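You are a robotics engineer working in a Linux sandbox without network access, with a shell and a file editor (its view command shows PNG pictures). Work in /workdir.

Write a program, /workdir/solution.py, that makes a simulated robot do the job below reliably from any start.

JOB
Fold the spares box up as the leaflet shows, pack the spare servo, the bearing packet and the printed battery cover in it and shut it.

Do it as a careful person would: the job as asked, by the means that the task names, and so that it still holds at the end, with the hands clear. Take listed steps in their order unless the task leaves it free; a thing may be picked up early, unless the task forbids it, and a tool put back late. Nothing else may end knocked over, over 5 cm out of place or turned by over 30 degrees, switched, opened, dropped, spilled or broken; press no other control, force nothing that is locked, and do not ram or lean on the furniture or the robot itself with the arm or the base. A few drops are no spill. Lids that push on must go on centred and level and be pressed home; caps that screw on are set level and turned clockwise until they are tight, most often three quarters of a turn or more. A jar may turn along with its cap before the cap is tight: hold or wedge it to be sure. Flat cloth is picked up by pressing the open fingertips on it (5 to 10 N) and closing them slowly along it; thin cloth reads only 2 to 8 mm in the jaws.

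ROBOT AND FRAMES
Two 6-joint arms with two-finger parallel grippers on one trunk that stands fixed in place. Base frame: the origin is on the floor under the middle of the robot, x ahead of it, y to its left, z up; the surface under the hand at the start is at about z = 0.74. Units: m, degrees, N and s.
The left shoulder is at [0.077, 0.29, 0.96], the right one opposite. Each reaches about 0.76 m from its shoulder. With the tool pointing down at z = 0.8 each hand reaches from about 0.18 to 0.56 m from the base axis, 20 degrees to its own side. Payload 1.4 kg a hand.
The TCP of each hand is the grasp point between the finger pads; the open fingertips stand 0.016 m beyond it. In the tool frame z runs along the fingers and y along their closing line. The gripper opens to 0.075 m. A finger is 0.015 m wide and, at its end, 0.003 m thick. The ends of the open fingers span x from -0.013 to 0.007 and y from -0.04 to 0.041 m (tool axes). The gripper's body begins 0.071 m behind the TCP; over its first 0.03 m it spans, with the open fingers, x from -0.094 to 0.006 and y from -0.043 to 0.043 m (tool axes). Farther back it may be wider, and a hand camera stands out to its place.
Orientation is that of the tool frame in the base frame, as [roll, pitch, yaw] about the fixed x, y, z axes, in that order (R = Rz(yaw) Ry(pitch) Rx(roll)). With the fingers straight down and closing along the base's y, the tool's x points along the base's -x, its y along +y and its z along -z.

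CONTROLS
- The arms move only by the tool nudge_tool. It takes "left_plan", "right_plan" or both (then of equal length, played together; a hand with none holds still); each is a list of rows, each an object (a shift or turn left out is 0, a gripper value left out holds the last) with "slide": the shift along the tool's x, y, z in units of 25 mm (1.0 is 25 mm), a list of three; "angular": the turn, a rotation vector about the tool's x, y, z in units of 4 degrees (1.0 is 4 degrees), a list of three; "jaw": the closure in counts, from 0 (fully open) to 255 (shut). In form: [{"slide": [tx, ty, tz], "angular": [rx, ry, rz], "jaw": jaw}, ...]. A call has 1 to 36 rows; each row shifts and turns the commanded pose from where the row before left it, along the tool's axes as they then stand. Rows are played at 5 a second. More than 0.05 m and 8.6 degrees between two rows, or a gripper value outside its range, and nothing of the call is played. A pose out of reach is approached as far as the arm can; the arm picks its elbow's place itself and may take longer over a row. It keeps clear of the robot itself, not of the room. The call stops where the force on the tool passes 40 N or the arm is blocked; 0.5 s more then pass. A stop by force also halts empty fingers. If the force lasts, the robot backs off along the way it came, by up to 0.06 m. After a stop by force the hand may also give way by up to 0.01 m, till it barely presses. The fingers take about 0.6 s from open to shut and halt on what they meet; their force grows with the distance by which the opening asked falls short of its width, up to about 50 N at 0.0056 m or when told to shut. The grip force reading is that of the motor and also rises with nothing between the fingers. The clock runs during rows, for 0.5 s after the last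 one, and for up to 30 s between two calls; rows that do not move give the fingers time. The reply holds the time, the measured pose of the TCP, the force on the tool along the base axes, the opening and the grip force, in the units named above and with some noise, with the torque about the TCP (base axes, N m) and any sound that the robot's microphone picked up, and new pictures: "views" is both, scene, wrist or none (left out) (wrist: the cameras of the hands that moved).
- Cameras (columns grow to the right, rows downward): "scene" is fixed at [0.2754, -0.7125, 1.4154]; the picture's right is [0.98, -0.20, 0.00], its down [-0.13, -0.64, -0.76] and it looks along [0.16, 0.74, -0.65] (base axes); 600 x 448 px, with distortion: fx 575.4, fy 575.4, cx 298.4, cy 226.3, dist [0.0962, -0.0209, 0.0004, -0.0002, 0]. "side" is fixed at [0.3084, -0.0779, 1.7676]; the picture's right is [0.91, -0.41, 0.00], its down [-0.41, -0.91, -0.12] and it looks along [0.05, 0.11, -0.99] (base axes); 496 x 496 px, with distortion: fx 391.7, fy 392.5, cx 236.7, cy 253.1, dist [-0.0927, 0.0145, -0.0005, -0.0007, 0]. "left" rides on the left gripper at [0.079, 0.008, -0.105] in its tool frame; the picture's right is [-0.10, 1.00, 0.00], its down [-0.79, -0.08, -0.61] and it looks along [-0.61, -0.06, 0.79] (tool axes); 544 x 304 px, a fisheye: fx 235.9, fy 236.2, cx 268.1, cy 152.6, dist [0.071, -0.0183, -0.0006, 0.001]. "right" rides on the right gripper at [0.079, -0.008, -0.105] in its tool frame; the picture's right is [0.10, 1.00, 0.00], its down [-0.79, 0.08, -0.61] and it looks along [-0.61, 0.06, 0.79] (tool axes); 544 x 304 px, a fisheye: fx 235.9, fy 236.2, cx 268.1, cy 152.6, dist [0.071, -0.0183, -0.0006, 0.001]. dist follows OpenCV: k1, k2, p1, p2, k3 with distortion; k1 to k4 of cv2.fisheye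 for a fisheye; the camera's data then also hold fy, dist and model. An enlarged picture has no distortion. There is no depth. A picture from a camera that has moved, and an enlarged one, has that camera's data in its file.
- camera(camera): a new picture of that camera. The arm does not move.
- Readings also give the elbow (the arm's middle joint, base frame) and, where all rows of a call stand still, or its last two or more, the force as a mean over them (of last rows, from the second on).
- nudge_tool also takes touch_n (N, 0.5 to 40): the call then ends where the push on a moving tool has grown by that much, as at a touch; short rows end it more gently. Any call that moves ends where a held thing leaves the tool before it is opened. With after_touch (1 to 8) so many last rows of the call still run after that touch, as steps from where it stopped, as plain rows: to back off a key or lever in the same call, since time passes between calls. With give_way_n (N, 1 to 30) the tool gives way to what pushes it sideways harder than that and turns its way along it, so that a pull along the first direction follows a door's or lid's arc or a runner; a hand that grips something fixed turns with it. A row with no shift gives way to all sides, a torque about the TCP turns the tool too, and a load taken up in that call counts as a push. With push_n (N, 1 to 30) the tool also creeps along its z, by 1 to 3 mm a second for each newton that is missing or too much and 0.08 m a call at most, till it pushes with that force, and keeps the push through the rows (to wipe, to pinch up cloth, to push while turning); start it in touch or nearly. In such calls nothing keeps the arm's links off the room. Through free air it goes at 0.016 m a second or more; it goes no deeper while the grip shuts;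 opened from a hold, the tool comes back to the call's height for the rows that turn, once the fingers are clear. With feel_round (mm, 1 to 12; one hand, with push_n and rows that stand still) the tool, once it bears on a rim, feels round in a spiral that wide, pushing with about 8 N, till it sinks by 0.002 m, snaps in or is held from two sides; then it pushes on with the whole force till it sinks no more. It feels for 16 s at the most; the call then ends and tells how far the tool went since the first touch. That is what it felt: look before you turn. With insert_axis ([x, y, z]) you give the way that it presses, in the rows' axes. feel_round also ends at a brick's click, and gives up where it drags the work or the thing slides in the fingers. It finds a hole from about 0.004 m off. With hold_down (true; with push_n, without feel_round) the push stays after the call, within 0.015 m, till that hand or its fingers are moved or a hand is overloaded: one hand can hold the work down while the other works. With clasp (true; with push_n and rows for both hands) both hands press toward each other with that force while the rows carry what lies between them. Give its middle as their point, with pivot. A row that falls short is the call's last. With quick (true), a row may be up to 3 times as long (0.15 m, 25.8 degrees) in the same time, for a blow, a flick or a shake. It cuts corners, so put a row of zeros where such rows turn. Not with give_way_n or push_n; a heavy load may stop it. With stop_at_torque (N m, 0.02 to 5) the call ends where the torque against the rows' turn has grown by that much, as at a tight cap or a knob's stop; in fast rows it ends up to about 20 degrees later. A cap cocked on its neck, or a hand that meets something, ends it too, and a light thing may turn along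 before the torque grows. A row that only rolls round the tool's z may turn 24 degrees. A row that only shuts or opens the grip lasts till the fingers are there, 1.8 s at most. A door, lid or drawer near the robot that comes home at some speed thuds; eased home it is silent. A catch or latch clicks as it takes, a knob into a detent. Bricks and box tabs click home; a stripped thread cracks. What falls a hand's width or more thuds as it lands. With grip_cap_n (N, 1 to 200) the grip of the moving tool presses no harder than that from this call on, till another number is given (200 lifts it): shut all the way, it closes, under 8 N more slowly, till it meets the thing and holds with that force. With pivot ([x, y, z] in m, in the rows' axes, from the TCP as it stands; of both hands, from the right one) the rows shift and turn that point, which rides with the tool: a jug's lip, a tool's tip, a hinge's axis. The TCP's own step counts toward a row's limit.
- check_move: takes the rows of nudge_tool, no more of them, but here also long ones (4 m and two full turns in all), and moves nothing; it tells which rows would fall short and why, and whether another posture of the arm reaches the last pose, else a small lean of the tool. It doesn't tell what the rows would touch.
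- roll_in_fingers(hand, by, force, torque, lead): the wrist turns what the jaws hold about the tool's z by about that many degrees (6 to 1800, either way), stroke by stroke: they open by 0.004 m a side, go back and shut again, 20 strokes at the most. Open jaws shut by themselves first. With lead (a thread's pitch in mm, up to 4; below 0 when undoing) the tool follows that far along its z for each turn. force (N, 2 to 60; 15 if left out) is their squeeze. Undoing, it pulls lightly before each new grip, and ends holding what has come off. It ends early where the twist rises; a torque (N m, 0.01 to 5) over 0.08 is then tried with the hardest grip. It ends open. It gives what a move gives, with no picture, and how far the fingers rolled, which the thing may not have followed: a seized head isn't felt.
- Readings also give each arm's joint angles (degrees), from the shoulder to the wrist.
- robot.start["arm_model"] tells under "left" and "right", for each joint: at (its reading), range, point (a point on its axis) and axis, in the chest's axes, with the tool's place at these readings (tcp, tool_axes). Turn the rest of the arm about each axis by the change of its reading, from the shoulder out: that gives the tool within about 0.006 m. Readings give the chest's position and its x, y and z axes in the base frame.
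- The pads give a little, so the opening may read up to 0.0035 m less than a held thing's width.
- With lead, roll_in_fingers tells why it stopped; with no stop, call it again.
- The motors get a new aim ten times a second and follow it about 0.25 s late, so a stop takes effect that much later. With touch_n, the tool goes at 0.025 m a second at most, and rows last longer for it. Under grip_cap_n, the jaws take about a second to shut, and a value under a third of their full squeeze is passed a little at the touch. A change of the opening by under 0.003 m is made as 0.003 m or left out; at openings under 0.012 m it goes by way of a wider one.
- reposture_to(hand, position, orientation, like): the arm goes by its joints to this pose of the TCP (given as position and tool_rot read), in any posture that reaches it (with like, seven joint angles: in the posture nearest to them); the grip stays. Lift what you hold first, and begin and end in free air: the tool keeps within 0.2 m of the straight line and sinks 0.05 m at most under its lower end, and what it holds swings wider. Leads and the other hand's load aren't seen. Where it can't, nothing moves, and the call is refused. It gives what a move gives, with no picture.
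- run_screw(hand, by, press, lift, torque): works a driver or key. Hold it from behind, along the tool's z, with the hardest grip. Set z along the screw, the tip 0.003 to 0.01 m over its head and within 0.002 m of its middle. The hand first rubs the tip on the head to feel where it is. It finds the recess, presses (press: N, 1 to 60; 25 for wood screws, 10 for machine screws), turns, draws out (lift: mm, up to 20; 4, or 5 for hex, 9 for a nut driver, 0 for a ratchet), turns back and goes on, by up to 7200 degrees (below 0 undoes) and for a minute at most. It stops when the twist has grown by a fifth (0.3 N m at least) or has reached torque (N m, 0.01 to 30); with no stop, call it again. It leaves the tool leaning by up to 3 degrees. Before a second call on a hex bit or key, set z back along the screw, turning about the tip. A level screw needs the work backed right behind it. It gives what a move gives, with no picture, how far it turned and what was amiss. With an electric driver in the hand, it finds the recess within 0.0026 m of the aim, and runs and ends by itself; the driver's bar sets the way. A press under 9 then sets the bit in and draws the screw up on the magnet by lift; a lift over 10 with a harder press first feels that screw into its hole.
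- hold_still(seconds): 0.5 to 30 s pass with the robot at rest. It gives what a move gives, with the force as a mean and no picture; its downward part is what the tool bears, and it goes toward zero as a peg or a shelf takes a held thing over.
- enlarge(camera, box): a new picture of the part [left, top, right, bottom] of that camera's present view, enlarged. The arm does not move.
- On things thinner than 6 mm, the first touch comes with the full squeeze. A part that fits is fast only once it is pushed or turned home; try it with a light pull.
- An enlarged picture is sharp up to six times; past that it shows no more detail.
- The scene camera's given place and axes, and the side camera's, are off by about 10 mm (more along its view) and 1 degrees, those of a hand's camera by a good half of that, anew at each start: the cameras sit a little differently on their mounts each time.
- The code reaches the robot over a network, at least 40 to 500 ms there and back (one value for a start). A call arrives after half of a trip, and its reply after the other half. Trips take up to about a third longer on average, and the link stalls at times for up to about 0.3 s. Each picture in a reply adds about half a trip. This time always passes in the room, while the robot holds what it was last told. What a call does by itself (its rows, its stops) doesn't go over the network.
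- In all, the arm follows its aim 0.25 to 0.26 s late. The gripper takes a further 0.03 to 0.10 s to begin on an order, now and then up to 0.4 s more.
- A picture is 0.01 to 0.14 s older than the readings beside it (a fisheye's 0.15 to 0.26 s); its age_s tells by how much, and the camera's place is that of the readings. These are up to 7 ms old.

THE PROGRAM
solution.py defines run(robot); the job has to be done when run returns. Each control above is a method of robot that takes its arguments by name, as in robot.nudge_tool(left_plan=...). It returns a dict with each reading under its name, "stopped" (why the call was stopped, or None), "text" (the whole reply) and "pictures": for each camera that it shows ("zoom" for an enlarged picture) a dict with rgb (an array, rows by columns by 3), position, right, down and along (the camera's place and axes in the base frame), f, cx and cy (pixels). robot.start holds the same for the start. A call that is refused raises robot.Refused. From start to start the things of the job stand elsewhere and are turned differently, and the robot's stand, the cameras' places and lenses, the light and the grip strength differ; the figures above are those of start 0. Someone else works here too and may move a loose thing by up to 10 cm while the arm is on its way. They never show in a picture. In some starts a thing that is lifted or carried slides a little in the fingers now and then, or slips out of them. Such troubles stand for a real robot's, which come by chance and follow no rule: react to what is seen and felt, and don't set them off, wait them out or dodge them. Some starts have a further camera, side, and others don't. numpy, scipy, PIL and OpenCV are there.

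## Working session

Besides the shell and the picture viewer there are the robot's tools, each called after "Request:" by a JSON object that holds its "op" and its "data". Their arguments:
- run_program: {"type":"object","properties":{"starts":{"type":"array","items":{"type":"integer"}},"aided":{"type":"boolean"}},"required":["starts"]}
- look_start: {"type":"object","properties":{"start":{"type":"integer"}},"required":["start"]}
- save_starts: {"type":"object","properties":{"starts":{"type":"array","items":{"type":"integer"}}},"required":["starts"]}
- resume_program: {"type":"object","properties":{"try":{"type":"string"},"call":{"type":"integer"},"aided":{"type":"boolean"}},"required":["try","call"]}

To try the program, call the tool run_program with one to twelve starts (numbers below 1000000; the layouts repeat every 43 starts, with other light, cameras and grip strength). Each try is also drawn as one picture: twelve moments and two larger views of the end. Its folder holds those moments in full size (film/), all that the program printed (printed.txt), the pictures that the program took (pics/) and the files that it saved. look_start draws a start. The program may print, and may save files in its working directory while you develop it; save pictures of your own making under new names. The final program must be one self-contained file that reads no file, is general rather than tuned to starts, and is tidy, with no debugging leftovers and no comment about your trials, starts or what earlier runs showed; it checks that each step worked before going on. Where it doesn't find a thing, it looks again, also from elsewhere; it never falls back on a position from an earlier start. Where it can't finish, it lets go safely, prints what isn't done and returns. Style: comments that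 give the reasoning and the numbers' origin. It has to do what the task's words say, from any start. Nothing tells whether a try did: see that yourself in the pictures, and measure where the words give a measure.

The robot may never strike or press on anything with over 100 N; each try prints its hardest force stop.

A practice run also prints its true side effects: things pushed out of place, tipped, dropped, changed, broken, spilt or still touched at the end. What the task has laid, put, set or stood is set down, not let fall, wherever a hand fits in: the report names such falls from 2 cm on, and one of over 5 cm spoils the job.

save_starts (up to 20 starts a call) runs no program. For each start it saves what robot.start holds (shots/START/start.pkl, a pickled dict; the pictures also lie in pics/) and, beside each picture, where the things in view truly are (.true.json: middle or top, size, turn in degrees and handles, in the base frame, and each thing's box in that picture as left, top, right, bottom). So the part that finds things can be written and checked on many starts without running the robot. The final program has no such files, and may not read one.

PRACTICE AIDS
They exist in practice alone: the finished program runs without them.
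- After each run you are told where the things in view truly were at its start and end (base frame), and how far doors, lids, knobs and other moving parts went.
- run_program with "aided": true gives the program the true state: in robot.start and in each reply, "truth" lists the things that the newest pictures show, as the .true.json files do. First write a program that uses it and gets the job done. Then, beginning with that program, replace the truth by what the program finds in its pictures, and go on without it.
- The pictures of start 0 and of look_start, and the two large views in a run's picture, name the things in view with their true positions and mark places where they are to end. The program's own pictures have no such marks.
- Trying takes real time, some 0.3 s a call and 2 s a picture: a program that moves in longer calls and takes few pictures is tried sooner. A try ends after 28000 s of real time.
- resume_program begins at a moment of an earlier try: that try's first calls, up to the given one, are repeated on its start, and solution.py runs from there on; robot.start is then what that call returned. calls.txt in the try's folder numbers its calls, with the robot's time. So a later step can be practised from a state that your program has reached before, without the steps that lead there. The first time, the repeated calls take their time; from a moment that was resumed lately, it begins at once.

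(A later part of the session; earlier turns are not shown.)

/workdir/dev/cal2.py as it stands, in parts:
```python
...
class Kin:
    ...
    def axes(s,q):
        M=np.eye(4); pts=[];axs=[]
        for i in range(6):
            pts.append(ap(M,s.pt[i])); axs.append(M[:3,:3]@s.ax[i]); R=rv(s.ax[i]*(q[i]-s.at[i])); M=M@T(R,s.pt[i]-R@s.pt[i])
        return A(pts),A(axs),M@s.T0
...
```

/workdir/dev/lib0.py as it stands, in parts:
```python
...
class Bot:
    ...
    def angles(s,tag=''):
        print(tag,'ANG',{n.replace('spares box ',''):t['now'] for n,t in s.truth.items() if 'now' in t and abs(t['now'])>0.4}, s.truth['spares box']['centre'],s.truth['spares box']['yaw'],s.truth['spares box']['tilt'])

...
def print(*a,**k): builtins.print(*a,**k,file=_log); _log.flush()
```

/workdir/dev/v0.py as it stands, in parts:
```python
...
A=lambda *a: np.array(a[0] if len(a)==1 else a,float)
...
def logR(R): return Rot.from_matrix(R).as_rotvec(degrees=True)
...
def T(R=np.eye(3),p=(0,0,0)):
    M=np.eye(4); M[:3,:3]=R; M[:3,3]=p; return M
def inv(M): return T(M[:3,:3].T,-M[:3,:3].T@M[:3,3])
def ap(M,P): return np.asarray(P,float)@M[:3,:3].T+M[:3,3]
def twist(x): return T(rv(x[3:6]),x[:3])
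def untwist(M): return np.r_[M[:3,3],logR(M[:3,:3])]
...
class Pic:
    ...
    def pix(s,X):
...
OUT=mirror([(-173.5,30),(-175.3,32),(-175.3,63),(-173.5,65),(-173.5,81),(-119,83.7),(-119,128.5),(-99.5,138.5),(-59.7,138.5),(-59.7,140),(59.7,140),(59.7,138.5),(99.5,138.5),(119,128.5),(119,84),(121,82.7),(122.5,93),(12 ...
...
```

```bash
cd /workdir && head -c 1500 runs/018_start2/log.txt; echo; head -5 runs/018_start2/calls.txt | cut -c1-300; python3 -c "
import pickle
recs,t,m=pickle.load(open('runs/018_start2/cal.pkl','rb'))
print(recs[0][1]['text']); print(recs[0][1].keys()); print(m['right'])"
```

```text
NOTE ['right hand out of reach, approached as far as the arm can: row 8 (row 8: joint 4 at its end (1 is at the shoulder); short by 0.017 m and 1.0 degrees)']
NOTE ['left hand out of reach, approached as far as the arm can: row 9 (row 9: joint 4 at its end (1 is at the shoulder); short by 0.01 m and 1.0 degrees)']

1 2.2 s nudge_tool
2 6.1 s nudge_tool
3 8.2 s nudge_tool
4 10.2 s nudge_tool
5 12.1 s nudge_tool
t: 6.1
left_position: [0.2624, 0.3961, 1.0312]
left_tool_rot: [179.4, -0.1, -162.0]
left_wrist_force: [0.6, 0.0, -1.2]
left_mean force: [0.38, -0.08, -0.55]
left_moment: [0.05, -0.01, 0.03]
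left_gripper_width: 0.075
left_finger_force: 0.0
left_joint angles: [-23.8, 0.0, 0.0, 93.0, 87.0, 90.6, -5.8]
left_elbow: [0.078, 0.308, 1.2239]
right_position: [0.2699, -0.0279, 0.9637]
right_tool_rot: [179.7, 0.0, -176.7]
right_wrist_force: [-1.6, -1.5, -1.0]
right_mean force: [-1.97, -2.35, -1.2]
right_moment: [0.0, 0.01, 0.03]
right_gripper_width: 0.075
right_finger_force: 0.0
right_joint angles: [47.1, 22.4, 0.0, 81.3, 76.1, 89.8, 43.8]
right_elbow: [0.1419, -0.2112, 1.2039]
right joints allow a turn about the tool's z of: [70.0, -170.0]
chest position: [-0.0002, 0.0001, 0.96]
chest axes: [[1.0, 0.0, 0.0], [0.0, 1.0, 0.0], [0.0, 0.0, 1.0]]
dict_keys(['stopped', 'text', 't', 'left_position', 'left_tool_rot', 'left_wrist_force', 'left_mean force', 'left_moment', 'left_gripper_width', 'left_finger_force', 'left_joint angles', 'left_elbow', 'right_position', 'right_tool_rot', 'right_wrist_force', 'right_mean force', 'right_moment', 'right_gripper_width', 'right_finger_force', 'right_joint angles', 'right_elbow', "right joints allow a turn about the tool's z of", 'chest position', 'chest axes', 'pictures'])
{'at': [34.55, 21.69, 0.0, 85.06, 73.08, 89.86, 34.24], 'range': [[-148.0, 173.0], [-88.0, 118.0], [0.0, 0.0], [2.0, 175.0], [-88.0, 88.0], [2.0, 178.0], [-118.0, 118.0]], 'point': [[0.06, -0.3, -0.0409], [0.0765, -0.2886, 0.0], [0.0765, -0.2886, 0.0], [0.1568, -0.2333, 0.2453], [0.3643, -0.0905, 0.2321], [0.397, -0.068, 0.1583], [0.3645, -0.0902, 0.1229]], 'axis': [[0.0, 0.0, 1.0], [-0.5671, 0.8237, 0.0], [0.0, 0.0, 0.0], [-0.5671, 0.8237, 0.0], [-0.5671, 0.8237, 0.0], [-0.8237, -0.5671, -0.003], [0.0011, 0.0037, -1.0]], 'slides': [False, False, False, False, False, False, False], 'tcp': [0.3207, -0.09, -0.0082], 'tool_axes': [[-1.0, -0.0054, -0.0011], [-0.0054, 1.0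, 0.0037], [0.0011, 0.0037, -1.0]]}
```

```bash
cd /workdir
cat > dev/lag1.py <<'E'
exec(open('dev/cal2.py').read().split("if __name__")[0])
for s in (1,2,3,4):
    out,am=pickle.load(open(f'/tmp/cal{s}.pkl','rb')); K={h:Kin(am[h]) for h in am}
    for h in ('right','left'):
        O=[o for o in out if o['h']==h]; S=[]
        for k,o in enumerate(O):
            pts,axs,tl=K[h].axes(o['q']); p=o['tool'][:3,3]
            J=np.vstack([np.radians(np.cross(axs,p-pts).T),axs.T])
            c=ap(tl,(0,0,-110)); tq=(np.cross(c-pts,[0,0,-1.])*axs).sum(1)
            if k: S.append((J,T(o['cmd'][1],o['cmd'][0]*1e3),o['tool'],o['q']-O[k-1]['q'],tq))
        def res(x,raw=0,use=1):
            r=[]
            for J,C,M,d,tq in S:
                C=twist(x[:6])@C; e=np.r_[C[:3,3]-M[:3,3],logR(C[:3,:3]@M[:3,:3].T)]
                l=np.linalg.solve(J,e); m=(x[6:12]*np.tanh(d/2)-x[12:18]*tq/300)*use
                r.append(l-m if raw==0 else J@(l-m))
            return np.r_[np.concatenate(r),x[12:]*0.3] if raw==0 else A(r)
        x=least_squares(res,np.zeros(18),loss='soft_l1',f_scale=0.2).x
        print(s,h,'fr',x[6:12],'g',x[12:],'sd',res(x)[:-6].reshape(-1,6).std(0),'cart',res(x,1).std(0)[:3],'raw',res(x,1,0).std(0)[:3])
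E
python3 dev/lag1.py
```

```text
1 right fr [0.22 1.05 0.51 0.47 0.55 0.46] g [ 0.    0.04  0.29  0.57  0.14 -0.21] sd [0.17 0.4  0.66 0.33 0.31 0.2 ] cart [1.3  1.28 1.11] raw [3.1  2.16 6.15]
1 left fr [0.22 0.85 0.42 0.6  0.52 0.4 ] g [-0.    0.19 -0.33 -0.1   0.34  0.14] sd [0.12 0.22 0.24 0.2  0.25 0.26] cart [0.96 0.77 1.54] raw [2.52 1.3  4.41]
2 right fr [0.27 0.91 0.65 0.5  0.59 0.34] g [ 0.    0.49  0.22 -0.33  1.   -0.16] sd [0.14 0.31 0.39 0.3  0.3  0.2 ] cart [1.11 0.98 1.68] raw [2.79 1.77 4.42]
2 left fr [0.16 0.99 0.61 0.59 0.48 0.44] g [-0.    0.04  0.52 -0.08  0.55 -0.04] sd [0.12 0.28 0.25 0.24 0.22 0.21] cart [1.06 0.92 1.86] raw [2.81 0.88 4.48]
3 right fr [0.22 0.98 0.65 0.75 0.33 0.51] g [ 0.    0.26  0.71 -1.53  0.47  0.12] sd [0.14 0.21 0.42 0.34 0.2  0.21] cart [1.05 0.94 1.68] raw [2.89 1.66 5.42]
3 left fr [0.25 0.93 0.51 0.75 0.42 0.32] g [-0.   -0.03  0.02  0.09  0.53  0.01] sd [0.13 0.22 0.28 0.2  0.19 0.21] cart [0.8  1.01 1.17] raw [2.98 1.6  4.63]
4 right fr [0.3  0.94 0.61 0.64 0.52 0.35] g [0.   0.26 0.24 0.09 0.37 0.04] sd [0.11 0.24 0.2  0.22 0.22 0.2 ] cart [0.8  0.78 1.61] raw [3.04 1.51 4.51]
4 left fr [0.24 0.9  0.6  0.68 0.48 0.47] g [-0.    0.46  0.06  0.44  0.44 -0.05] sd [0.1  0.24 0.26 0.27 0.23 0.2 ] cart [0.8  0.71 1.55] raw [3.22 1.32 4.59]
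```

```bash
cd /workdir
cat > dev/tips1.py <<'E'
exec(open('dev/cal2.py').read().split("if __name__")[0])
def tips(pics):
    g=np.median([p.feat[...,2] for p in pics],0); pic=pics[0]
    return g
def find_tip(g,uv):
    u0,v0=np.int32(uv); r=32
    w=g[v0-r:v0+r+12,u0-r:u0+r]; dark=np.percentile(w,5); lit=np.median(w[:8])
    big=cv2.resize(w,None,fx=4,fy=4,interpolation=cv2.INTER_CUBIC)
    n,lab=cv2.connectedComponents((big<(dark+lit)/2).astype(np.uint8))
    k=np.bincount(lab[-1][lab[-1]>0]).argmax(); m=lab==k
    top=np.argmax(m.sum(1)>=6); c=np.nonzero(m[top+8:top+16])[1].mean()
    return A((c+.5)/4-.5+u0-r,(top)/4-.5+v0-r)
MT={1:([1.32,-8,4.28,.35,.61,.45],[-1.16,5.59,4.61,.44,-.9,-.31]),2:([2.44,5.02,13.3,.08,-.05,-.08],[-2.17,-2.87,-2.9,.03,-.1,-.12]),3:([-7.48,.32,-3.83,-.01,.01,.32],[-.11,1.1,1.6,-.1,-.32,-.28]),4:([-3.05,.46,9.13,-.17,.02,.1],[-.81,-2,-2.04,.02,-.03,.05])}
for s in (1,2,3,4):
    out,am=pickle.load(open(f'/tmp/cal{s}.pkl','rb'))
    for k,h in enumerate(('right','left')):
        O=[o for o in out if o['h']==h]; K=Kin(am[h])
        print(s,h,'FK-read',np.abs([untwist(inv(K.axes(o['q'])[2])@o['tool']) for o in O]).max(0), 'mount',O[0]['mount'][:3,3])
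        P=[Pic(o['pic']) for i,o in enumerate(O) if i not in (2,14,17)]; g=tips(P); pic=P[0]
        mt=O[0]['mount']@twist(A(MT[s][k]))
        for sg in (-1,1):
            p=A(7,sg*39,16); uv=find_tip(g,pic.pix(ap(inv(O[0]['mount']),p)))
            r=least_squares(lambda x: pic.pix(ap(inv(mt),A(x[0],x[1],16)))-uv,p[:2]); 
            print('    ',uv,'-> tool xy at z=16',r.x)
E
python3 dev/tips1.py
```

```text
1 right FK-read [0.44 0.45 0.58 0.16 0.09 0.11] mount [  79.11   -7.2  -104.73]
     [196.08 133.75] -> tool xy at z=16 [  7.76 -39.17]
     [330.09 143.  ] -> tool xy at z=16 [ 7.95 39.59]
1 left FK-read [0.41 0.55 0.47 0.11 0.1  0.11] mount [  79.37    7.63 -104.7 ]
     [206.68 125.75] -> tool xy at z=16 [  5.09 -40.59]
     [338.57 115.  ] -> tool xy at z=16 [ 5.01 38.26]
2 right FK-read [0.38 0.54 0.44 0.09 0.11 0.11] mount [  79.61   -7.78 -105.14]
     [190.81 111.  ] -> tool xy at z=16 [  5.12 -41.12]
     [335.23 121.75] -> tool xy at z=16 [ 6.16 40.02]
2 left FK-read [0.53 0.48 0.37 0.08 0.07 0.1 ] mount [  79.02    7.57 -104.53]
     [207.1  137.25] -> tool xy at z=16 [  5.7  -40.59]
     [334.64 125.25] -> tool xy at z=16 [ 7.07 38.85]
3 right FK-read [0.82 0.43 0.54 0.11 0.13 0.11] mount [  79.6    -8.08 -104.75]
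     [215.58 122.25] -> tool xy at z=16 [  5.67 -40.4 ]
     [342.62 132.5 ] -> tool xy at z=16 [ 5.97 40.03]
3 left FK-read [0.57 0.41 0.35 0.12 0.11 0.12] mount [  79.13    7.85 -104.85]
     [202.08 129.5 ] -> tool xy at z=16 [  5.89 -40.99]
     [331.91 119.25] -> tool xy at z=16 [ 6.02 37.82]
4 right FK-read [0.65 0.48 0.55 0.07 0.15 0.1 ] mount [  78.77   -7.87 -104.81]
     [205.3  117.25] -> tool xy at z=16 [  5.77 -38.95]
     [342.88 128.75] -> tool xy at z=16 [ 5.79 40.28]
4 left FK-read [0.4  0.45 0.36 0.09 0.09 0.1 ] mount [  79.26    8.34 -104.48]
     [205.32 136.25] -> tool xy at z=16 [  5.68 -39.33]
     [334.71 125.5 ] -> tool xy at z=16 [ 5.63 41.01]
```

```bash
cd /workdir && mkdir -p src && cat > src/a_base.py <<'E'
import cv2
import numpy as np
from scipy.optimize import least_squares
from scipy.spatial.transform import Rotation


# ------------------------------------------------------------------ geometry
# Lengths are in mm and angles in degrees; a pose is a 4 x 4 matrix.

def vec(*a):
    return np.array(a[0] if len(a) == 1 else a, float)


def rot(v):
    """Rotation matrix of a rotation vector."""
    return cv2.Rodrigues(np.radians(vec(v)))[0]


def rotvec(R):
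    return Rotation.from_matrix(R).as_rotvec(degrees=True)


def Rx(a):
    return rot([a, 0, 0])


def Ry(a):
    return rot([0, a, 0])


def Rz(a):
    return rot([0, 0, a])


def pose(R=np.eye(3), p=(0, 0, 0)):
    M = np.eye(4)
    M[:3, :3], M[:3, 3] = R, p
    return M


def inv(M):
    return pose(M[:3, :3].T, -M[:3, :3].T @ M[:3, 3])


def apply(M, points):
    return np.asarray(points, float) @ M[:3, :3].T + M[:3, 3]


def about(point, R):
    """The turn R about a point."""
    return pose(R, vec(point) - R @ vec(point))


def twist(x):
    return pose(rot(x[3:6]), x[:3])


def gap(a, b):
    """Shift and turn, in the outer frame, that lead from pose a to pose b."""
    return np.r_[b[:3, 3] - a[:3, 3], rotvec(b[:3, :3] @ a[:3, :3].T)]


def on_table(x, y, yaw):
    return pose(Rz(yaw), (x, y, TABLE))


def yaw_of(M):
    return np.degrees(np.arctan2(M[1, 0], M[0, 0]))


TABLE = 740.0
DOWN = np.diag([-1.0, 1.0, -1.0])        # fingers down, closing along y
MIRROR = np.diag([1.0, -1.0, 1.0, 1.0])  # makes a left-hand pose of a right-hand one
TIP = pose(p=(0, 0, 16))                 # the fingers' ends, seen from the TCP
OPEN = 75.0


class Failed(Exception):
    """A step could not be done."""


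# ---------------------------------------------------------------------- arms

class Arm:
    """One arm. Its poses are those of the point midway between the fingers' ends."""

    JOINTS = [0, 1, 3, 4, 5, 6]          # the model's third joint is a dummy
    # How far each joint trails its command in the direction it last moved (its friction
    # over its stiffness); found by comparing commanded with measured joint angles.
    TRAIL = vec(0.24, 0.94, 0.57, 0.62, 0.48, 0.41)

    def __init__(self, name, start):
        self.name = name
        self.side = 1 if name == 'left' else -1
        model, chest = start['arm_model'][name], vec(start['chest position'])
        self.q0 = vec(model['at'])[self.JOINTS]
        self.range = vec(model['range'])[self.JOINTS]
        self.points = (vec(model['point'])[self.JOINTS] + chest) * 1e3
        self.axes = vec(model['axis'])[self.JOINTS]
        self.axes /= np.linalg.norm(self.axes, axis=1)[:, None]
        axes = Rotation.from_matrix(vec(model['tool_axes']).T).as_matrix()
        self.home = pose(axes, (vec(model['tcp']) + chest) * 1e3) @ TIP
        self.offset = np.zeros(6)        # true joint angles minus the readings
        self.mount = np.eye(4)           # true camera pose in its nominal frame
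        self.read(start)
        self.resync()

    def forward(self, q):
        """Pose and Jacobian (per degree) at the joint angles q."""
        M, points, axes = np.eye(4), [], []
        for point, axis, angle in zip(self.points, self.axes, q - self.q0):
            points.append(apply(M, point))
            axes.append(M[:3, :3] @ axis)
            M = M @ about(point, rot(axis * angle))
        M = M @ self.home
        return M, np.vstack([np.radians(np.cross(axes, M[:3, 3] - points)).T, vec(axes).T])

    def solve(self, target, q, margin=2.0):
        """Joint angles near q for a pose, a margin inside their range, and the miss in mm."""
        weight = vec(1, 1, 1, 2, 2, 2)
        low = self.range[:, 0] + self.offset + margin
        high = self.range[:, 1] + self.offset - margin
        for _ in range(30):
            M, J = self.forward(q)
            e, J = gap(M, target) * weight, J * weight[:, None]
            if np.linalg.norm(e) < 0.05:
                break
            pull = J.T @ e
            J = J * ~((q <= low) & (pull < 0) | (q >= high) & (pull > 0))
            dq = np.linalg.solve(J.T @ J + 0.01 * np.eye(6), J.T @ e)
            if np.abs(dq).max() < 0.002:
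                break
            q = np.clip(q + dq * min(1, 20 / np.abs(dq).max()), low, high)
        return q, np.linalg.norm(e)

    def read(self, reply):
        n = self.name
        R = Rotation.from_euler('xyz', reply[n + '_tool_rot'], degrees=True).as_matrix()
        self.reading = pose(R, vec(reply[n + '_position']) * 1e3) @ TIP
        self.q = vec(reply[n + '_joint angles'])[self.JOINTS]
        self.width = reply[n + '_gripper_width'] * 1e3
        self.grip = reply[n + '_finger_force']
        self.force = vec(reply[n + '_wrist_force'])

    def corrected(self, q, reading, offset):
        return self.forward(q + offset)[0] @ inv(self.forward(q)[0]) @ reading

    @property
    def now(self):
        """Where the fingertips truly are."""
        return self.corrected(self.q, self.reading, self.offset)

    def resync(self):
        """After a stop the robot takes the measured pose for its command."""
        self.sent = self.reading
        self.aim, self.aim_q, self.lead = self.now, self.q + self.offset, np.zeros(6)

    def row(self, target):
        """The row that brings the fingertips to a pose, with the joints' trailing made up for."""
        q, _ = self.solve(target, self.aim_q)
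        self.lead = np.clip(self.lead + 2 * (q - self.aim_q), -self.TRAIL, self.TRAIL)
        command = self.forward(q - self.offset + self.lead)[0]
        step = TIP @ inv(self.sent) @ command @ inv(TIP)
        self.aim, self.aim_q, self.sent = target, q, command
        return {'slide': list(step[:3, 3] / 25), 'angular': list(rotvec(step[:3, :3]) / 4)}


class Body:
    """Both arms, moved through lists of fingertip poses."""

    def __init__(self, robot):
        self.robot = robot
        self.left, self.right = Arm('left', robot.start), Arm('right', robot.start)
        self.arms = (self.left, self.right)
        self.reply = robot.start

    def call(self, control, **arguments):
        self.reply = getattr(self.robot, control)(**arguments)
        for arm in self.arms:
            arm.read(self.reply)
        return self.reply

    def move(self, paths, step=20.0, turn=6.0, rest=0, **options):
        """Plays {arm: [pose or (pose, opening), ...]}, at most step mm and turn degrees a row.

        A pose of None stays. An opening is reached by degrees along its leg. Returns False
        where the robot stopped early."""
        paths = {arm: [w if isinstance(w, tuple) else (w, None) for w in path]
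                 for arm, path in paths.items()}
        rows = {arm: [] for arm in paths}
        opening = {arm: arm.width for arm in paths}
        for leg in zip(*paths.values()):
            legs = {arm: (arm.aim, gap(arm.aim, arm.aim if end is None else end), width)
                    for arm, (end, width) in zip(paths, leg)}
            count = max(max(np.linalg.norm(d[:3]) / step, np.linalg.norm(d[3:]) / turn)
                        for _, d, _ in legs.values())
            count = max(1, int(np.ceil(count - 1e-6)))
            for arm, (first, d, width) in legs.items():
                for t in np.arange(1, count + 1) / count:
                    row = arm.row(pose(rot(d[3:] * t) @ first[:3, :3], first[:3, 3] + d[:3] * t))
                    if width is not None:
                        asked = opening[arm] + (width - opening[arm]) * t
                        row['jaw'] = int(round(255 * np.clip(1 - asked / OPEN, 0, 1)))
                    rows[arm].append(row)
                if width is not None:
                    opening[arm] = width
        total = len(next(iter(rows.values()))) + rest
        for first in range(0, total, 36):
            plans = {arm.name + '_plan': (rows[arm] + [{}] * rest)[first:first + 36] for arm in paths}
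            reply = self.call('nudge_tool', **plans, **options)
            if reply['stopped'] or 'out of reach' in reply['text']:
                for arm in self.arms:
                    if reply['stopped'] or arm.name + ' hand out of reach' in reply['text']:
                        arm.resync()
                return False
        return True

E
cat > src/b_vision.py <<'E'

# ------------------------------------------------------------- the box's shape
# Box frame: origin on the table under the middle of the base, u towards the lid, v to the
# left, z up. The outlines were measured in rectified pictures of the flat blank.

CARD = 1.6


def both_halves(half):
    return half + [(u, -v) for u, v in half[::-1]]


def list_panels():
    """name: (parent, a point of the crease, its axis, outline); parents come first."""
    panels = {
        'base': (None, None, None, both_halves([(-62, 86), (62, 86)])),
        'front': ('base', (-62, 0), (0, 1, 0), both_halves([(-116, 87), (-62, 87)])),
        'top': ('front', (-116, 0), (0, 1, 0), both_halves([(-121, 83.7), (-116, 83.7)])),
        'inner': ('top', (-121, 0), (0, 1, 0), both_halves(
            [(-173.5, 30), (-175.3, 32), (-175.3, 63), (-173.5, 65), (-173.5, 81), (-121, 83.7)])),
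        'back': ('base', (62, 0), (0, -1, 0), both_halves([(62, 86), (116, 86)])),
        'lid': ('back', (116, 0), (0, -1, 0), both_halves([(116, 82.7), (232.5, 82.7)])),
        'flap': ('lid', (232.5, 0), (0, -1, 0), both_halves([(232.5, 78), (279, 66.5)])),
    }
    ear = [(59.7, 88), (59.7, 138.5), (99.5, 138.5), (119, 128.5), (119, 88)]
    wing = [(121, 82.4), (122.5, 93), (128, 102), (138, 111), (152, 120), (172, 129.5),
            (209.5, 129.5), (227, 82.4)]
    for name, s in (('left', 1), ('right', -1)):
        side = [(-59.7, 86 * s), (-59.7, 140 * s), (59.7, 140 * s), (59.7, 86 * s)]
        panels[name + ' side'] = ('base', (0, 86 * s), (s, 0, 0), side)
        for end, e in (('front', -1), ('back', 1)):
            panels[f'{name} {end} ear'] = (name + ' side', (59.7 * e, 0), (0, -e, 0),
                                           [(u * e, v * s) for u, v in ear])
        panels[name + ' wing'] = ('lid', (0, 82.4 * s), (s, 0, 0), [(u, v * s) for u, v in wing])
    return panels


PANELS = list_panels()


def fold(angles):
    """Each panel's pose in the box frame, given the creases' angles (flat if left out)."""
    poses = {'base': np.eye(4)}
    for name, (parent, point, axis, _) in PANELS.items():
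        if parent:
            poses[name] = poses[parent] @ about((*point, CARD / 2), rot(vec(axis) * angles.get(name, 0)))
    return poses


def inside(outline, points):
    """Which of the points (..., 2) lie within an outline."""
    x, y = points[..., 0], points[..., 1]
    odd = np.zeros(x.shape, bool)
    for (x0, y0), (x1, y1) in zip(outline, outline[1:] + outline[:1]):
        if y0 != y1:
            odd ^= ((y0 > y) != (y1 > y)) & (x < x0 + (y - y0) * (x1 - x0) / (y1 - y0))
    return odd


def list_rims(spacing=5.0):
    """Points along all panels' rims: their panel's number, flat place and outward normal."""
    owner, points, normals = [], [], []
    for k, (_, _, _, outline) in enumerate(PANELS.values()):
        for a, b in zip(vec(outline), np.roll(vec(outline), -1, 0)):
            length = np.linalg.norm(b - a)
            if length < 9:
                continue
            normal = vec(a[1] - b[1], b[0] - a[0]) / length
            if inside(outline, (a + b) / 2 + normal):
                normal = -normal
            for t in np.linspace(3, length - 3, int(length / spacing)) / length:
                owner.append(k)
                points.append((*(a + t * (b - a)), CARD / 2))
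                normals.append((*normal, 0))
    return np.array(owner), vec(points), vec(normals)


RIM_OWNER, RIM_POINT, RIM_NORMAL = list_rims()


def covered(panel_poses, rays):
    """Which rays (..., 3) from a camera meet the card; the poses are in the camera's frame."""
    hit = np.zeros(rays.shape[:-1], bool)
    for name, M in panel_poses.items():
        eye, d = inv(M)[:3, 3], rays @ M[:3, :3]
        t = (CARD / 2 - eye[2]) / np.where(np.abs(d[..., 2]) < 1e-9, 1e-9, d[..., 2])
        hit |= (t > 0) & inside(PANELS[name][3], eye[:2] + t[..., None] * d[..., :2])
    return hit


# ------------------------------------------------------------------ pictures

class Picture:
    """A picture with its lens and pose, and per pixel: warmth, greenness, brightness, R - B."""

    def __init__(self, data, arm=None):
        self.rgb, self.arm = data['rgb'], arm
        self.focal = vec(data['f'], data.get('fy', data['f']))
        self.centre = vec(data['cx'], data['cy'])
        self.dist, self.fisheye = data.get('dist'), data.get('model') == 'fisheye'
        axes = Rotation.from_matrix(vec(data['right'], data['down'], data['along']).T).as_matrix()
        self.pose = pose(axes, vec(data['position']) * 1e3)
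        if arm:
            self.q, self.reading = arm.q, arm.reading
            self.nominal = inv(arm.reading) @ self.pose
            self.pose = self.pose_with(arm.offset, arm.mount)
        r, g, b = np.moveaxis(self.rgb.astype(np.float32), 2, 0)
        total = r + g + b + 20
        self.colour = np.dstack([(r - b) / total, (2 * g - r - b) / total, total / 3, r - b])

    def pose_with(self, offset, mount):
        return self.arm.corrected(self.q, self.reading, offset) @ self.nominal @ mount

    def bend(self, a):
        """The lens's radial law, of the angle (fisheye) or its tangent."""
        d, a2 = self.dist, np.minimum(a * a, 2.2)
        if d is None:
            return a
        if self.fisheye:
            return a * (1 + a2 * (d[0] + a2 * (d[1] + a2 * (d[2] + a2 * d[3]))))
        return a * (1 + a2 * (d[0] + a2 * (d[1] + a2 * d[4])))

    def pixels(self, X):
        """Pixels of points given in the camera's frame."""
        r = np.maximum(np.hypot(X[..., 0], X[..., 1]), 1e-9)
        a = np.arctan2(r, X[..., 2]) if self.fisheye else r / np.maximum(X[..., 2], 1e-3)
        return X[..., :2] * (self.bend(a) / r)[..., None] * self.focal + self.centre

    def rays(self, pixels):
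        """Unit rays, in the camera's frame, through pixels."""
        xy = (pixels - self.centre) / self.focal
        r = np.maximum(np.linalg.norm(xy, axis=-1), 1e-9)
        a = r
        for _ in range(5):
            a = a * r / self.bend(a)
        a = a if self.fisheye else np.arctan(a)
        return np.concatenate([xy * (np.sin(a) / r)[..., None], np.cos(a)[..., None]], -1)

    def at(self, pixels):
        """The colour figures at an (n, m, 2) array of pixels; zero outside the picture."""
        p = np.clip(pixels, -9, 9999).astype(np.float32)
        return cv2.remap(self.colour, p[..., 0], p[..., 1], cv2.INTER_LINEAR)

    def seen(self, points):
        """The colour figures at an (n, m, 3) array of points of the room."""
        return self.at(self.pixels(apply(inv(self.pose), points)))


def cardness(colour, card):
    """0 to 1: how much a colour is like the card's (warmth, greenness)."""
    off = ((colour[..., 0] - card[0]) / 0.06) ** 4 + ((colour[..., 1] - card[1]) / 0.06) ** 4
    return np.exp(-0.5 * off) * np.clip((colour[..., 2] - 30) / 20, 0, 1)


def rims_in_camera(box, angles):
    """The rim points on the faces that a camera sees, their normals, and the panels' poses."""
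    poses = {name: box @ M for name, M in fold(angles).items()}
    M = vec(list(poses.values()))[RIM_OWNER]
    X = np.einsum('nij,nj->ni', M[:, :3, :3], RIM_POINT) + M[:, :3, 3]
    face = M[:, :3, 2] * -np.sign(np.sum(M[:, :3, 2] * X, 1))[:, None]
    return X + face * CARD / 2, np.einsum('nij,nj->ni', M[:, :3, :3], RIM_NORMAL), face, poses


def card_colour(picture, box, angles):
    """The card's colour in this picture: the median of the tan pixels just inside its rims."""
    X, out, _, _ = rims_in_camera(box, angles)
    c = picture.at(picture.pixels(np.stack([X - 10 * out, X - 25 * out]))).reshape(-1, 4)
    c = c[(c[:, 2] > 55) & (c[:, 0] > 0.05) & (c[:, 0] < 0.3) & (np.abs(c[:, 1]) < 0.08)]
    return np.median(c[:, :2], 0) if len(c) > 20 else vec(0.15, 0.01)


def find_edges(picture, box, angles, card, reach):
    """Looks across the box's expected outline, reach pixels each way, for the step from card
    to grey. Returns the rim points' numbers, the pixels found and the normals there."""
    X, out, face, poses = rims_in_camera(box, angles)
    p = picture.pixels(X)
    along = picture.pixels(X + np.cross(face, out)) - p
    n = along[:, ::-1] * (-1, 1) / (np.linalg.norm(along, axis=1)[:, None] + 1e-9)
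    n *= np.sign(np.sum((picture.pixels(X + out) - p) * n, 1))[:, None]
    beyond = picture.rays(p[:, None] + n[:, None] * vec(3, 6)[:, None])
    k = np.nonzero((X[:, 2] > 20) & ~covered(poses, beyond).any(1))[0]
    if not len(k):
        return k, p[k], n[k]
    s = np.arange(-reach - 4, reach + 4.1, 0.5)
    colour = picture.at(p[k, None] + s[:, None] * n[k, None])
    middle = np.arange(8, len(s) - 8)

    def mean(a, first, last):
        return np.mean([a[:, middle + i] for i in range(first, last)], 0)

    like = cardness(colour, card)
    warmth = mean(colour[..., 0], 4, 9)
    # Fingers (dark) and the items (coloured) hide the card: their rims are not its edges.
    grey = (mean(colour[..., 2], 4, 9) > 0.5 * mean(colour[..., 2], -7, -2)) \
        & (warmth < card[0] - 0.07) & (warmth > -0.2)
    slope = mean(colour[..., 3], -2, 0) - mean(colour[..., 3], 1, 3)
    score = slope * grey * (mean(like, -7, -2) - mean(like, 3, 8) > 0.55)
    score *= 1 - 0.3 * np.abs(s[middle]) / reach
    near = np.clip(score.argmax(1)[:, None] + np.arange(-3, 4), 0, len(middle) - 1)
    weight = np.take_along_axis(slope, near, 1)
    weight = np.maximum(weight - 0.4 * weight.max(1)[:, None], 0) + 1e-6
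    shift = np.sum(weight * s[middle][near], 1) / weight.sum(1)
    found = score.max(1) > 3
    return k[found], (p[k] + shift[:, None] * n[k])[found], n[k][found]


def edge_misses(picture, box, angles, edges):
    k, found, n = edges
    return np.sum((picture.pixels(rims_in_camera(box, angles)[0][k]) - found) * n, 1)


def camera_from_blank(picture, box):
    """Where the camera truly was, judged by the flat blank's outline alone; None if unclear."""
    first = inv(picture.pose) @ box
    card, x = card_colour(picture, first, {}), np.zeros(6)
    for reach in (30, 16, 8, 4, 3):
        edges = find_edges(picture, twist(x) @ first, {}, card, reach)
        if len(edges[0]) < 60:
            return None
        x = least_squares(lambda x: np.r_[edge_misses(picture, twist(x) @ first, {}, edges),
                                          x / vec(60, 60, 60, 15, 15, 15)],
                          x, loss='cauchy', f_scale=max(reach / 6, 0.5)).x
    misses = np.abs(edge_misses(picture, twist(x) @ first, {}, edges))
    return box @ inv(twist(x) @ first) if np.percentile(misses, 75) < 0.6 else None


# The open fingers' outermost corners as the hand's camera sees them, in the fingertip frame.
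CORNERS = vec((5.9, -39.8, 0), (5.9, 39.8, 0))


def find_fingertips(pictures):
    """Pixels of the two black fingertips, in the median of several pictures of one hand."""
    grey = np.median([p.colour[..., 2] for p in pictures], 0)
    found = []
    for u, v in pictures[0].pixels(apply(inv(pictures[0].nominal), CORNERS)).astype(int):
        window = cv2.resize(grey[v - 32:v + 44, u - 32:u + 32], None, fx=4, fy=4,
                            interpolation=cv2.INTER_CUBIC)
        dark = window < (np.percentile(window, 5) + np.median(window[:32])) / 2
        labels = cv2.connectedComponents(dark.astype(np.uint8))[1]
        finger = labels == np.bincount(labels[-1], dark[-1]).argmax()
        top = np.argmax(finger.sum(1) >= 6)
        column = np.nonzero(finger[top + 8:top + 16])[1].mean()
        found.append((column / 4 - 0.4 + u - 32, top / 4 - 0.5 + v - 32))
    return vec(found)


def calibrate(pictures, box):
    """Fits each arm's joint offsets and camera mount, and the blank's place, to pictures of
    the flat blank. Returns the blank's pose and the share of the pictures that agree."""
    arms = list(dict.fromkeys(p.arm for p in pictures))
    own = {arm: [p for p in pictures if p.arm is arm] for arm in arms}
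    tips = {arm: find_fingertips(own[arm]) for arm in arms}
    views = [(p, camera_from_blank(p, box)) for p in pictures]
    views = [(p, inv(box) @ camera) for p, camera in views if camera is not None]

    def parts(x):
        return ({arm: (x[12 * i:12 * i + 6], twist(x[12 * i + 6:12 * i + 12]))
                 for i, arm in enumerate(arms)}, box @ twist([x[-3], x[-2], 0, 0, 0, x[-1]]))

    def view_misses(x):
        errors, blank = parts(x)
        to_tip = {arm: inv(own[arm][0].nominal @ errors[arm][1]) for arm in arms}
        # The arms repeat a pose to about 1.2 mm and 0.25 degrees.
        return vec([gap(p.pose_with(*errors[p.arm]) @ to_tip[p.arm], blank @ camera @ to_tip[p.arm])
                    for p, camera in views]) / vec(1.2, 1.2, 1.2, 0.25, 0.25, 0.25)

    def misses(x):
        errors, _ = parts(x)
        fingers = [own[arm][0].pixels(apply(inv(own[arm][0].nominal @ errors[arm][1]), CORNERS))
                   - tips[arm] for arm in arms]
        # Expected sizes, from the task's figures: joints 2.5 degrees, mount 6 mm and 0.5 degrees.
        prior = x[:-3] / np.tile([2.5] * 6 + [6] * 3 + [0.5] * 3, len(arms))
        return np.r_[view_misses(x).ravel(), np.ravel(fingers) / 0.5, prior, x[-3:] / 100]

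    if any(sum(p.arm is arm for p, _ in views) < 3 for arm in arms):
        return box, 0.0
    x = least_squares(misses, np.zeros(12 * len(arms) + 3), loss='soft_l1').x
    errors, blank = parts(x)
    for arm in arms:
        arm.offset, arm.mount = errors[arm]
    for p in pictures:
        p.pose = p.pose_with(*errors[p.arm])
    return blank, np.sum(np.abs(view_misses(x)).max(1) < 4) / len(pictures)

E
cat > dev/tcal.py <<'E'
exec(open('src/a_base.py').read()+open('src/b_vision.py').read())
import pickle,time
np.set_printoptions(precision=1, suppress=True, linewidth=170)
for s in (1,2,3,4):
    recs,truth,am=pickle.load(open(f'runs/018_start{s}/cal.pkl','rb'))
    t=truth['spares box']; B=on_table(t['centre'][0]*1e3,t['centre'][1]*1e3,t['yaw']+90)
    st=dict(recs[0][1]); st['arm_model']=am
    for sel in ((0,1,3,6,11),(0,4,6,8,11),(0,4,6,8,11,12,13)):
        arms={h:Arm(h,st) for h in am}; P=[]
        for k,(h,r,c) in enumerate(recs):
            arms[h].read(r); P.append(Picture(r['pictures'][h],arms[h]))
        t0=time.time(); B1,ok=calibrate([p for k,p in enumerate(P) if k%18 in sel],B); dt=time.time()-t0
        E=[]
        for p in P:
            p.pose=p.pose_with(p.arm.offset,p.arm.mount); c=camera_from_blank(p,B1)
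            if c is not None:
                tt=inv(p.nominal@p.arm.mount); E.append(gap(p.pose@tt,c@tt))
        E=vec(E); print(s,sel,'ok',ok,'t %.1f'%dt,len(E),'rms',np.sqrt((E**2).mean(0)),'max',np.abs(E).max(0)[:3],'dB',gap(B,B1)[[0,1,5]])
E
python3 dev/tcal.py
```

```text
1 (0, 1, 3, 6, 11) ok 0.7 t 3.6 34 rms [1.4 1.4 1.  0.2 0.3 0.2] max [4.1 3.7 3. ] dB [-12.4   6.    1.5]
1 (0, 4, 6, 8, 11) ok 0.9 t 3.8 34 rms [1.2 1.  1.  0.3 0.3 0.2] max [2.9 2.  3.6] dB [-16.3   8.9   2. ]
1 (0, 4, 6, 8, 11, 12, 13) ok 0.9285714285714286 t 4.4 34 rms [1.2 1.  0.9 0.2 0.3 0.2] max [3.5 2.3 3.5] dB [-17.2   8.4   2. ]
2 (0, 1, 3, 6, 11) ok 1.0 t 3.5 36 rms [1.4 1.5 0.8 0.2 0.2 0.2] max [5.2 3.7 1.7] dB [4.2 3.2 1.3]
2 (0, 4, 6, 8, 11) ok 1.0 t 4.3 36 rms [1.2 1.3 0.7 0.3 0.2 0.2] max [4.5 3.6 1.7] dB [3.4 4.2 1.5]
2 (0, 4, 6, 8, 11, 12, 13) ok 1.0 t 5.9 36 rms [1.2 1.3 0.8 0.2 0.2 0.2] max [4.6 3.8 1.6] dB [3.  4.2 1.5]
3 (0, 1, 3, 6, 11) ok 0.9 t 3.2 35 rms [1.3 1.5 1.  0.2 0.2 0.3] max [3.9 4.3 2.6] dB [0.4 7.3 2.1]
3 (0, 4, 6, 8, 11) ok 0.9 t 3.2 35 rms [1.3 1.2 0.9 0.2 0.2 0.2] max [3.  2.9 2.3] dB [-3.   9.   2.5]
3 (0, 4, 6, 8, 11, 12, 13) ok 0.9285714285714286 t 3.9 35 rms [1.1 1.2 0.9 0.2 0.2 0.2] max [3.1 2.9 2.2] dB [-3.6  9.1  2.5]
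4 (0, 1, 3, 6, 11) ok 0.9 t 4.0 36 rms [2.4 2.4 1.7 0.4 0.4 0.3] max [10.5  8.2  5.5] dB [-11.4 -12.2  -3.4]
4 (0, 4, 6, 8, 11) ok 0.8 t 3.7 35 rms [1.8 1.8 1.1 0.3 0.3 0.2] max [4.5 5.  3.5] dB [-8.3 -9.1 -2.8]
4 (0, 4, 6, 8, 11, 12, 13) ok 0.9285714285714286 t 4.9 36 rms [1.7 1.5 1.  0.4 0.3 0.3] max [7.1 4.8 3.4] dB [-5.1 -7.1 -2.3]
```

```bash
cd /workdir && cat >> src/b_vision.py <<'E'

def track(pictures, box, angles, doubts, slip=10.0):
    """Fits the box's place on the table (off by about slip mm) and the creases named in doubts
    (off by about so many degrees) to the outline in the pictures.

    Returns the pose, all angles, each fitted angle's spread and the number of edge points."""
    names = list(doubts)
    spread = np.r_[slip, slip, slip / 2, [doubts[n] for n in names],
                   np.tile([1.2] * 3 + [0.25] * 3, len(pictures))]

    def state(x):
        x = x * spread
        placed = box @ twist([x[0], x[1], 0, 0, 0, x[2]])
        cameras = x[3 + len(names):].reshape(-1, 6)
        folded = {**angles, **{n: angles.get(n, 0) + a for n, a in zip(names, x[3:])}}
        return placed, folded, [twist(c) @ inv(p.pose) @ placed for p, c in zip(pictures, cameras)]

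    def misses(x):
        _, folded, views = state(x)
        return np.concatenate([edge_misses(p, v, folded, e) for p, v, e in zip(pictures, views, edges)])

    x = np.zeros(len(spread))
    cards = [card_colour(p, v, angles) for p, v in zip(pictures, state(x)[2])]
    for reach in (24, 12, 6, 3):
        _, folded, views = state(x)
        edges = [find_edges(p, v, folded, c, reach) for p, v, c in zip(pictures, views, cards)]
        for _ in range(3):
            # Gauss-Newton with Cauchy weights; neighbouring edge points err alike, hence 1 px.
            r = misses(x)
            J = np.stack([(misses(x + 0.01 * d) - r) / 0.01 for d in np.eye(len(x))], 1)
            w = 1 / (1 + (r / max(reach / 5, 0.7)) ** 2) / max(reach / 5, 1) ** 2
            information = J.T @ (J * w[:, None]) + np.eye(len(x))
            x = x - np.linalg.solve(information, J.T @ (w * r) + x)
    placed, folded, _ = state(x)
    sigma = np.sqrt(np.diag(np.linalg.inv(information))) * spread
    return placed, folded, dict(zip(names, sigma[3:])), int(np.sum(np.abs(misses(x)) < 1.5))

E
cat > src/c_steps.py <<'E'

# ----------------------------------------------------------------------- job
# Hand poses are written for the right hand and mirrored for the left.

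def tips(u, v, z, R=DOWN, finger=0.0):
    """The hand's pose that puts the point `finger` mm along the closing line at (u, v, z)."""
    return pose(R, vec(u, v, z) - R[:, 1] * finger)


def mirrored(arm, M):
    return MIRROR @ M @ MIRROR if arm.side > 0 else M


PARK = tips(290, -270, 900, Rx(10) @ DOWN)
OUTER, INNER = -OPEN / 2, OPEN / 2


class Job(Body):

    def __init__(self, robot):
        super().__init__(robot)
        self.box = None
        self.angles = {}

    def other(self, arm):
        return self.left if arm is self.right else self.right

    def at(self, arm, *place, **options):
        """A pose given in the box's frame."""
        return self.box @ mirrored(arm, tips(*place, **options))

    def picture(self, arm):
        return Picture(self.call('camera', camera=arm.name)['pictures'][arm.name], arm)

    def view_from(self, arm, where):
        self.move({arm: [where]}, step=35, turn=7.5, rest=3, views='wrist')
        if arm.name not in self.reply.get('pictures', {}):
            return self.picture(arm)
        return Picture(self.reply['pictures'][arm.name], arm)

    def park(self, *arms):
        self.move({arm: [(mirrored(arm, PARK), OPEN)] for arm in arms}, step=35, turn=7.5)

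    def rise(self, *arms, height=95):
        self.move({arm: [pose(arm.aim[:3, :3], (*arm.aim[:2, 3], max(arm.aim[2, 3], TABLE + height)))]
                   for arm in arms}, step=25)

    def learn_arms(self):
        pictures = []
        self.park(*self.arms)
        for arm in self.arms:
            for where in (tips(300, -80, 950), tips(360, -120, 815, Rx(-18) @ DOWN),
                          tips(360, -30, 820, Rx(45) @ DOWN), tips(460, -90, 820, Ry(-15) @ DOWN),
                          tips(340, -40, 825, Rz(90) @ DOWN), tips(340, -60, 830, Rx(35) @ Rz(90) @ DOWN)):
                pictures.append(self.view_from(arm, mirrored(arm, where)))
            self.park(arm)
        self.box, share = calibrate(pictures, self.box)
        for arm in self.arms:
            arm.aim_q = arm.aim_q + arm.offset
            arm.aim = arm.forward(arm.aim_q)[0]
        return share

    def look(self, arms, doubts={}, slip=10.0):
        pictures = [self.picture(arm) for arm in arms]
        self.box, self.angles, sigma, count = track(pictures, self.box, self.angles, doubts, slip)
        return sigma, count

    def drag(self, goal):
        arm = self.right if self.box[1, 3] < 0 else self.left
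        self.move({arm: [self.at(arm, 0, -20, 90), self.at(arm, 0, -20, 12)]}, step=25)
        self.move({arm: [self.at(arm, 0, -20, -7)]}, step=4)
        self.move({arm: [goal @ inv(self.box) @ arm.aim]}, step=8, turn=3, rest=1)
        self.box = goal
        self.move({arm: [self.at(arm, 0, -20, 15)]}, step=8)
        self.move({arm: [self.at(arm, -50, -60, 150)]}, step=30, rest=2)
        self.look([arm], slip=15)

    def pry(self, arm, u, hinge, depth, rock):
        """Lifts a flat panel's edge by pinching it against a fingertip pressed on its neighbour."""
        edge, R = -hinge - depth, Rx(-0.5) @ DOWN
        self.move({arm: [(self.at(arm, u, edge - 8, 60, R, OUTER), OPEN), self.at(arm, u, edge - 8, 12, R, OUTER)]})
        self.move({arm: [self.at(arm, u, edge - 8, -17, R, OUTER)]}, step=4, rest=1)
        self.note('landed', arm)
        self.move({arm: [(self.at(arm, u, edge - 6, -17, R, OUTER), 56)]}, rest=6, grip_cap_n=8)
        self.note('squeezed', arm)
        self.move({arm: [self.at(arm, u, edge + 67, -17, Rx(-rock) @ DOWN, INNER)]}, turn=4)
        self.note('rocked', arm)
        self.move({arm: [(None, OPEN)]}, rest=3)
        self.move({arm: [self.at(arm, u, edge + 62, 25, Rx(-rock) @ DOWN, INNER)]}, grip_cap_n=200)
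        self.note('pried', arm)

E
cat > src/z_dev.py <<'E'

# ---- dev harness
import builtins, pickle, time, traceback
np.set_printoptions(precision=1, suppress=True, linewidth=200)
_log=open('log.txt','a')
def print(*a,**k): builtins.print(*a,**k,file=_log); _log.flush()
SHORT={'left side':'Ls','right side':'Rs','left front ear':'Lfe','right front ear':'Rfe','left back ear':'Lbe','right back ear':'Rbe','front wall':'fr','wall top':'top','inner wall':'in','back wall':'bk','lid':'lid','left lid wing':'Lw','right lid wing':'Rw','lid flap':'fl'}
NAME={'front wall':'front','wall top':'top','inner wall':'inner','back wall':'back','left lid wing':'left wing','right lid wing':'right wing','lid flap':'flap'}
class Dev(Job):
    calls=0; X=np.eye(4)
    def call(self,control,**k):
        r=super().call(control,**k); self.calls+=1; self.absorb(r)
        ex=[l for l in r.get('text','').split('\n') if not l.startswith(('t:','left_','right_','chest','left joints','right joints','stops so far','stopped'))]
        if (ex and control!='enlarge') or r.get('stopped'): print('   NOTE',self.calls,r.get('stopped'),ex)
        return r
    def absorb(self,r):
        if 'truth' in r:
            self.fresh=set()
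            for t in r['truth'] or []: self.truth[t['name']]=t; self.fresh.add(t['name'])
    def true_box(self):
        t=self.truth['spares box']; yaw=t['yaw']+90
        s=self.truth.get('spares box right side') or self.truth.get('spares box left side')
        for n,sg in (('right',-1),('left',1)):
            if f'spares box {n} side' in self.fresh:
                a=vec(self.truth[f'spares box {n} side']['axis'])*sg; y2=np.degrees(np.arctan2(a[1],a[0])); yaw=(yaw+y2)/2 if abs(yaw-y2)<2 else yaw; break
        return self.X@on_table(t['centre'][0]*1e3,t['centre'][1]*1e3,yaw)
    def true_angles(self):
        return {NAME.get(n[11:],n[11:]):t['now'] for n,t in self.truth.items() if n.startswith('spares box ') and 'now' in t}
    def cheat(self): self.box=self.true_box(); self.angles=self.true_angles()
    def note(self,tag,*arms):
        s=f'{self.calls:3d} {tag:10s}'
        if 'spares box' in self.truth:
            B=self.true_box(); t=self.truth['spares box']
            s+=' '+' '.join(f"{SHORT[n[11:]]}{'' if n in self.fresh else '?'}={t['now']:.0f}" for n,t in sorted(self.truth.items()) if n[11:] in SHORT and n.startswith('spares') and abs(t['now'])>0.5)
            s+=f" | dbox{gap(self.box,B)[[0,1,5]]} z{t['centre'][2]*1e3-741:.0f} t{t['tilt']}"
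        else: B=self.box
        for a in arms:
            M=inv(B)@a.now
            s+=f" | {a.name[0].upper()}{M[:3,3]} lag{gap(a.now,a.aim).round(0)} w{a.width:.0f} g{a.grip:.0f} F{a.force.round(0)}"
        print(s)
    def snap(self,where=(0,0,30),half=110,cam='scene'):
        c=Picture(self.cams[cam]); u,v=c.pixels(apply(inv(c.pose),apply(self.box,where))); H,W=c.rgb.shape[:2]; hv=half*H/W
        u=np.clip(u,half,W-half); v=np.clip(v,hv,H-hv)
        self.call('enlarge',camera=cam,box=[int(u-half),int(v-hv),int(u+half),int(v+hv)])
    def save(self,tag):
        d={k:v for k,v in self.__dict__.items() if k not in('robot','left','right','arms','reply')}
        pickle.dump((d,self.left.__dict__,self.right.__dict__),open(f'ck_{tag}.pkl','wb'))
        print(f'== checkpoint {tag} call {self.calls} t={self.reply.get("t")}')
def begin(robot,ck=None):
    if ck is None:
        j=Dev(robot); j.truth={}; j.fresh=set(); j.absorb(robot.start); j.cams=dict(robot.start['pictures']); return j
    d,l,r=pickle.load(open(ck,'rb')); j=Dev.__new__(Dev); j.__dict__.update(d); j.robot=robot; j.reply=robot.start
    j.left,j.right=Arm.__new__(Arm),Arm.__new__(Arm); j.left.__dict__.update(l); j.right.__dict__.update(r); j.arms=(j.left,j.right)
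    return j
def run(robot):
    try: experiment(robot)
    except Exception: print(traceback.format_exc())
E
cat > mk.sh <<'E'
#!/bin/sh
cat src/a_base.py src/b_vision.py src/c_steps.py src/z_dev.py dev/$1.py > solution.py && python3 -m py_compile solution.py
E
chmod +x mk.sh
cat > dev/x1.py <<'E'
def experiment(robot):
    j=begin(robot); B0=j.true_box(); j.box=B0
    print('share',j.learn_arms()); j.X=j.box@inv(B0)
    for a in j.arms: print(a.offset,gap(np.eye(4),a.mount))
    j.note('cal'); j.save('cal')
    j.drag(on_table(365,-5,0)); j.note('dragged'); print(j.box[:3,3],yaw_of(j.box)); j.park(*j.arms); j.save('drag')
    for arm in (j.right,j.left):
        j.pry(arm,0,86,54,20); j.rise(arm); j.park(arm)
    j.save('pry')
E
./mk.sh x1
```

```text
(no output)
```

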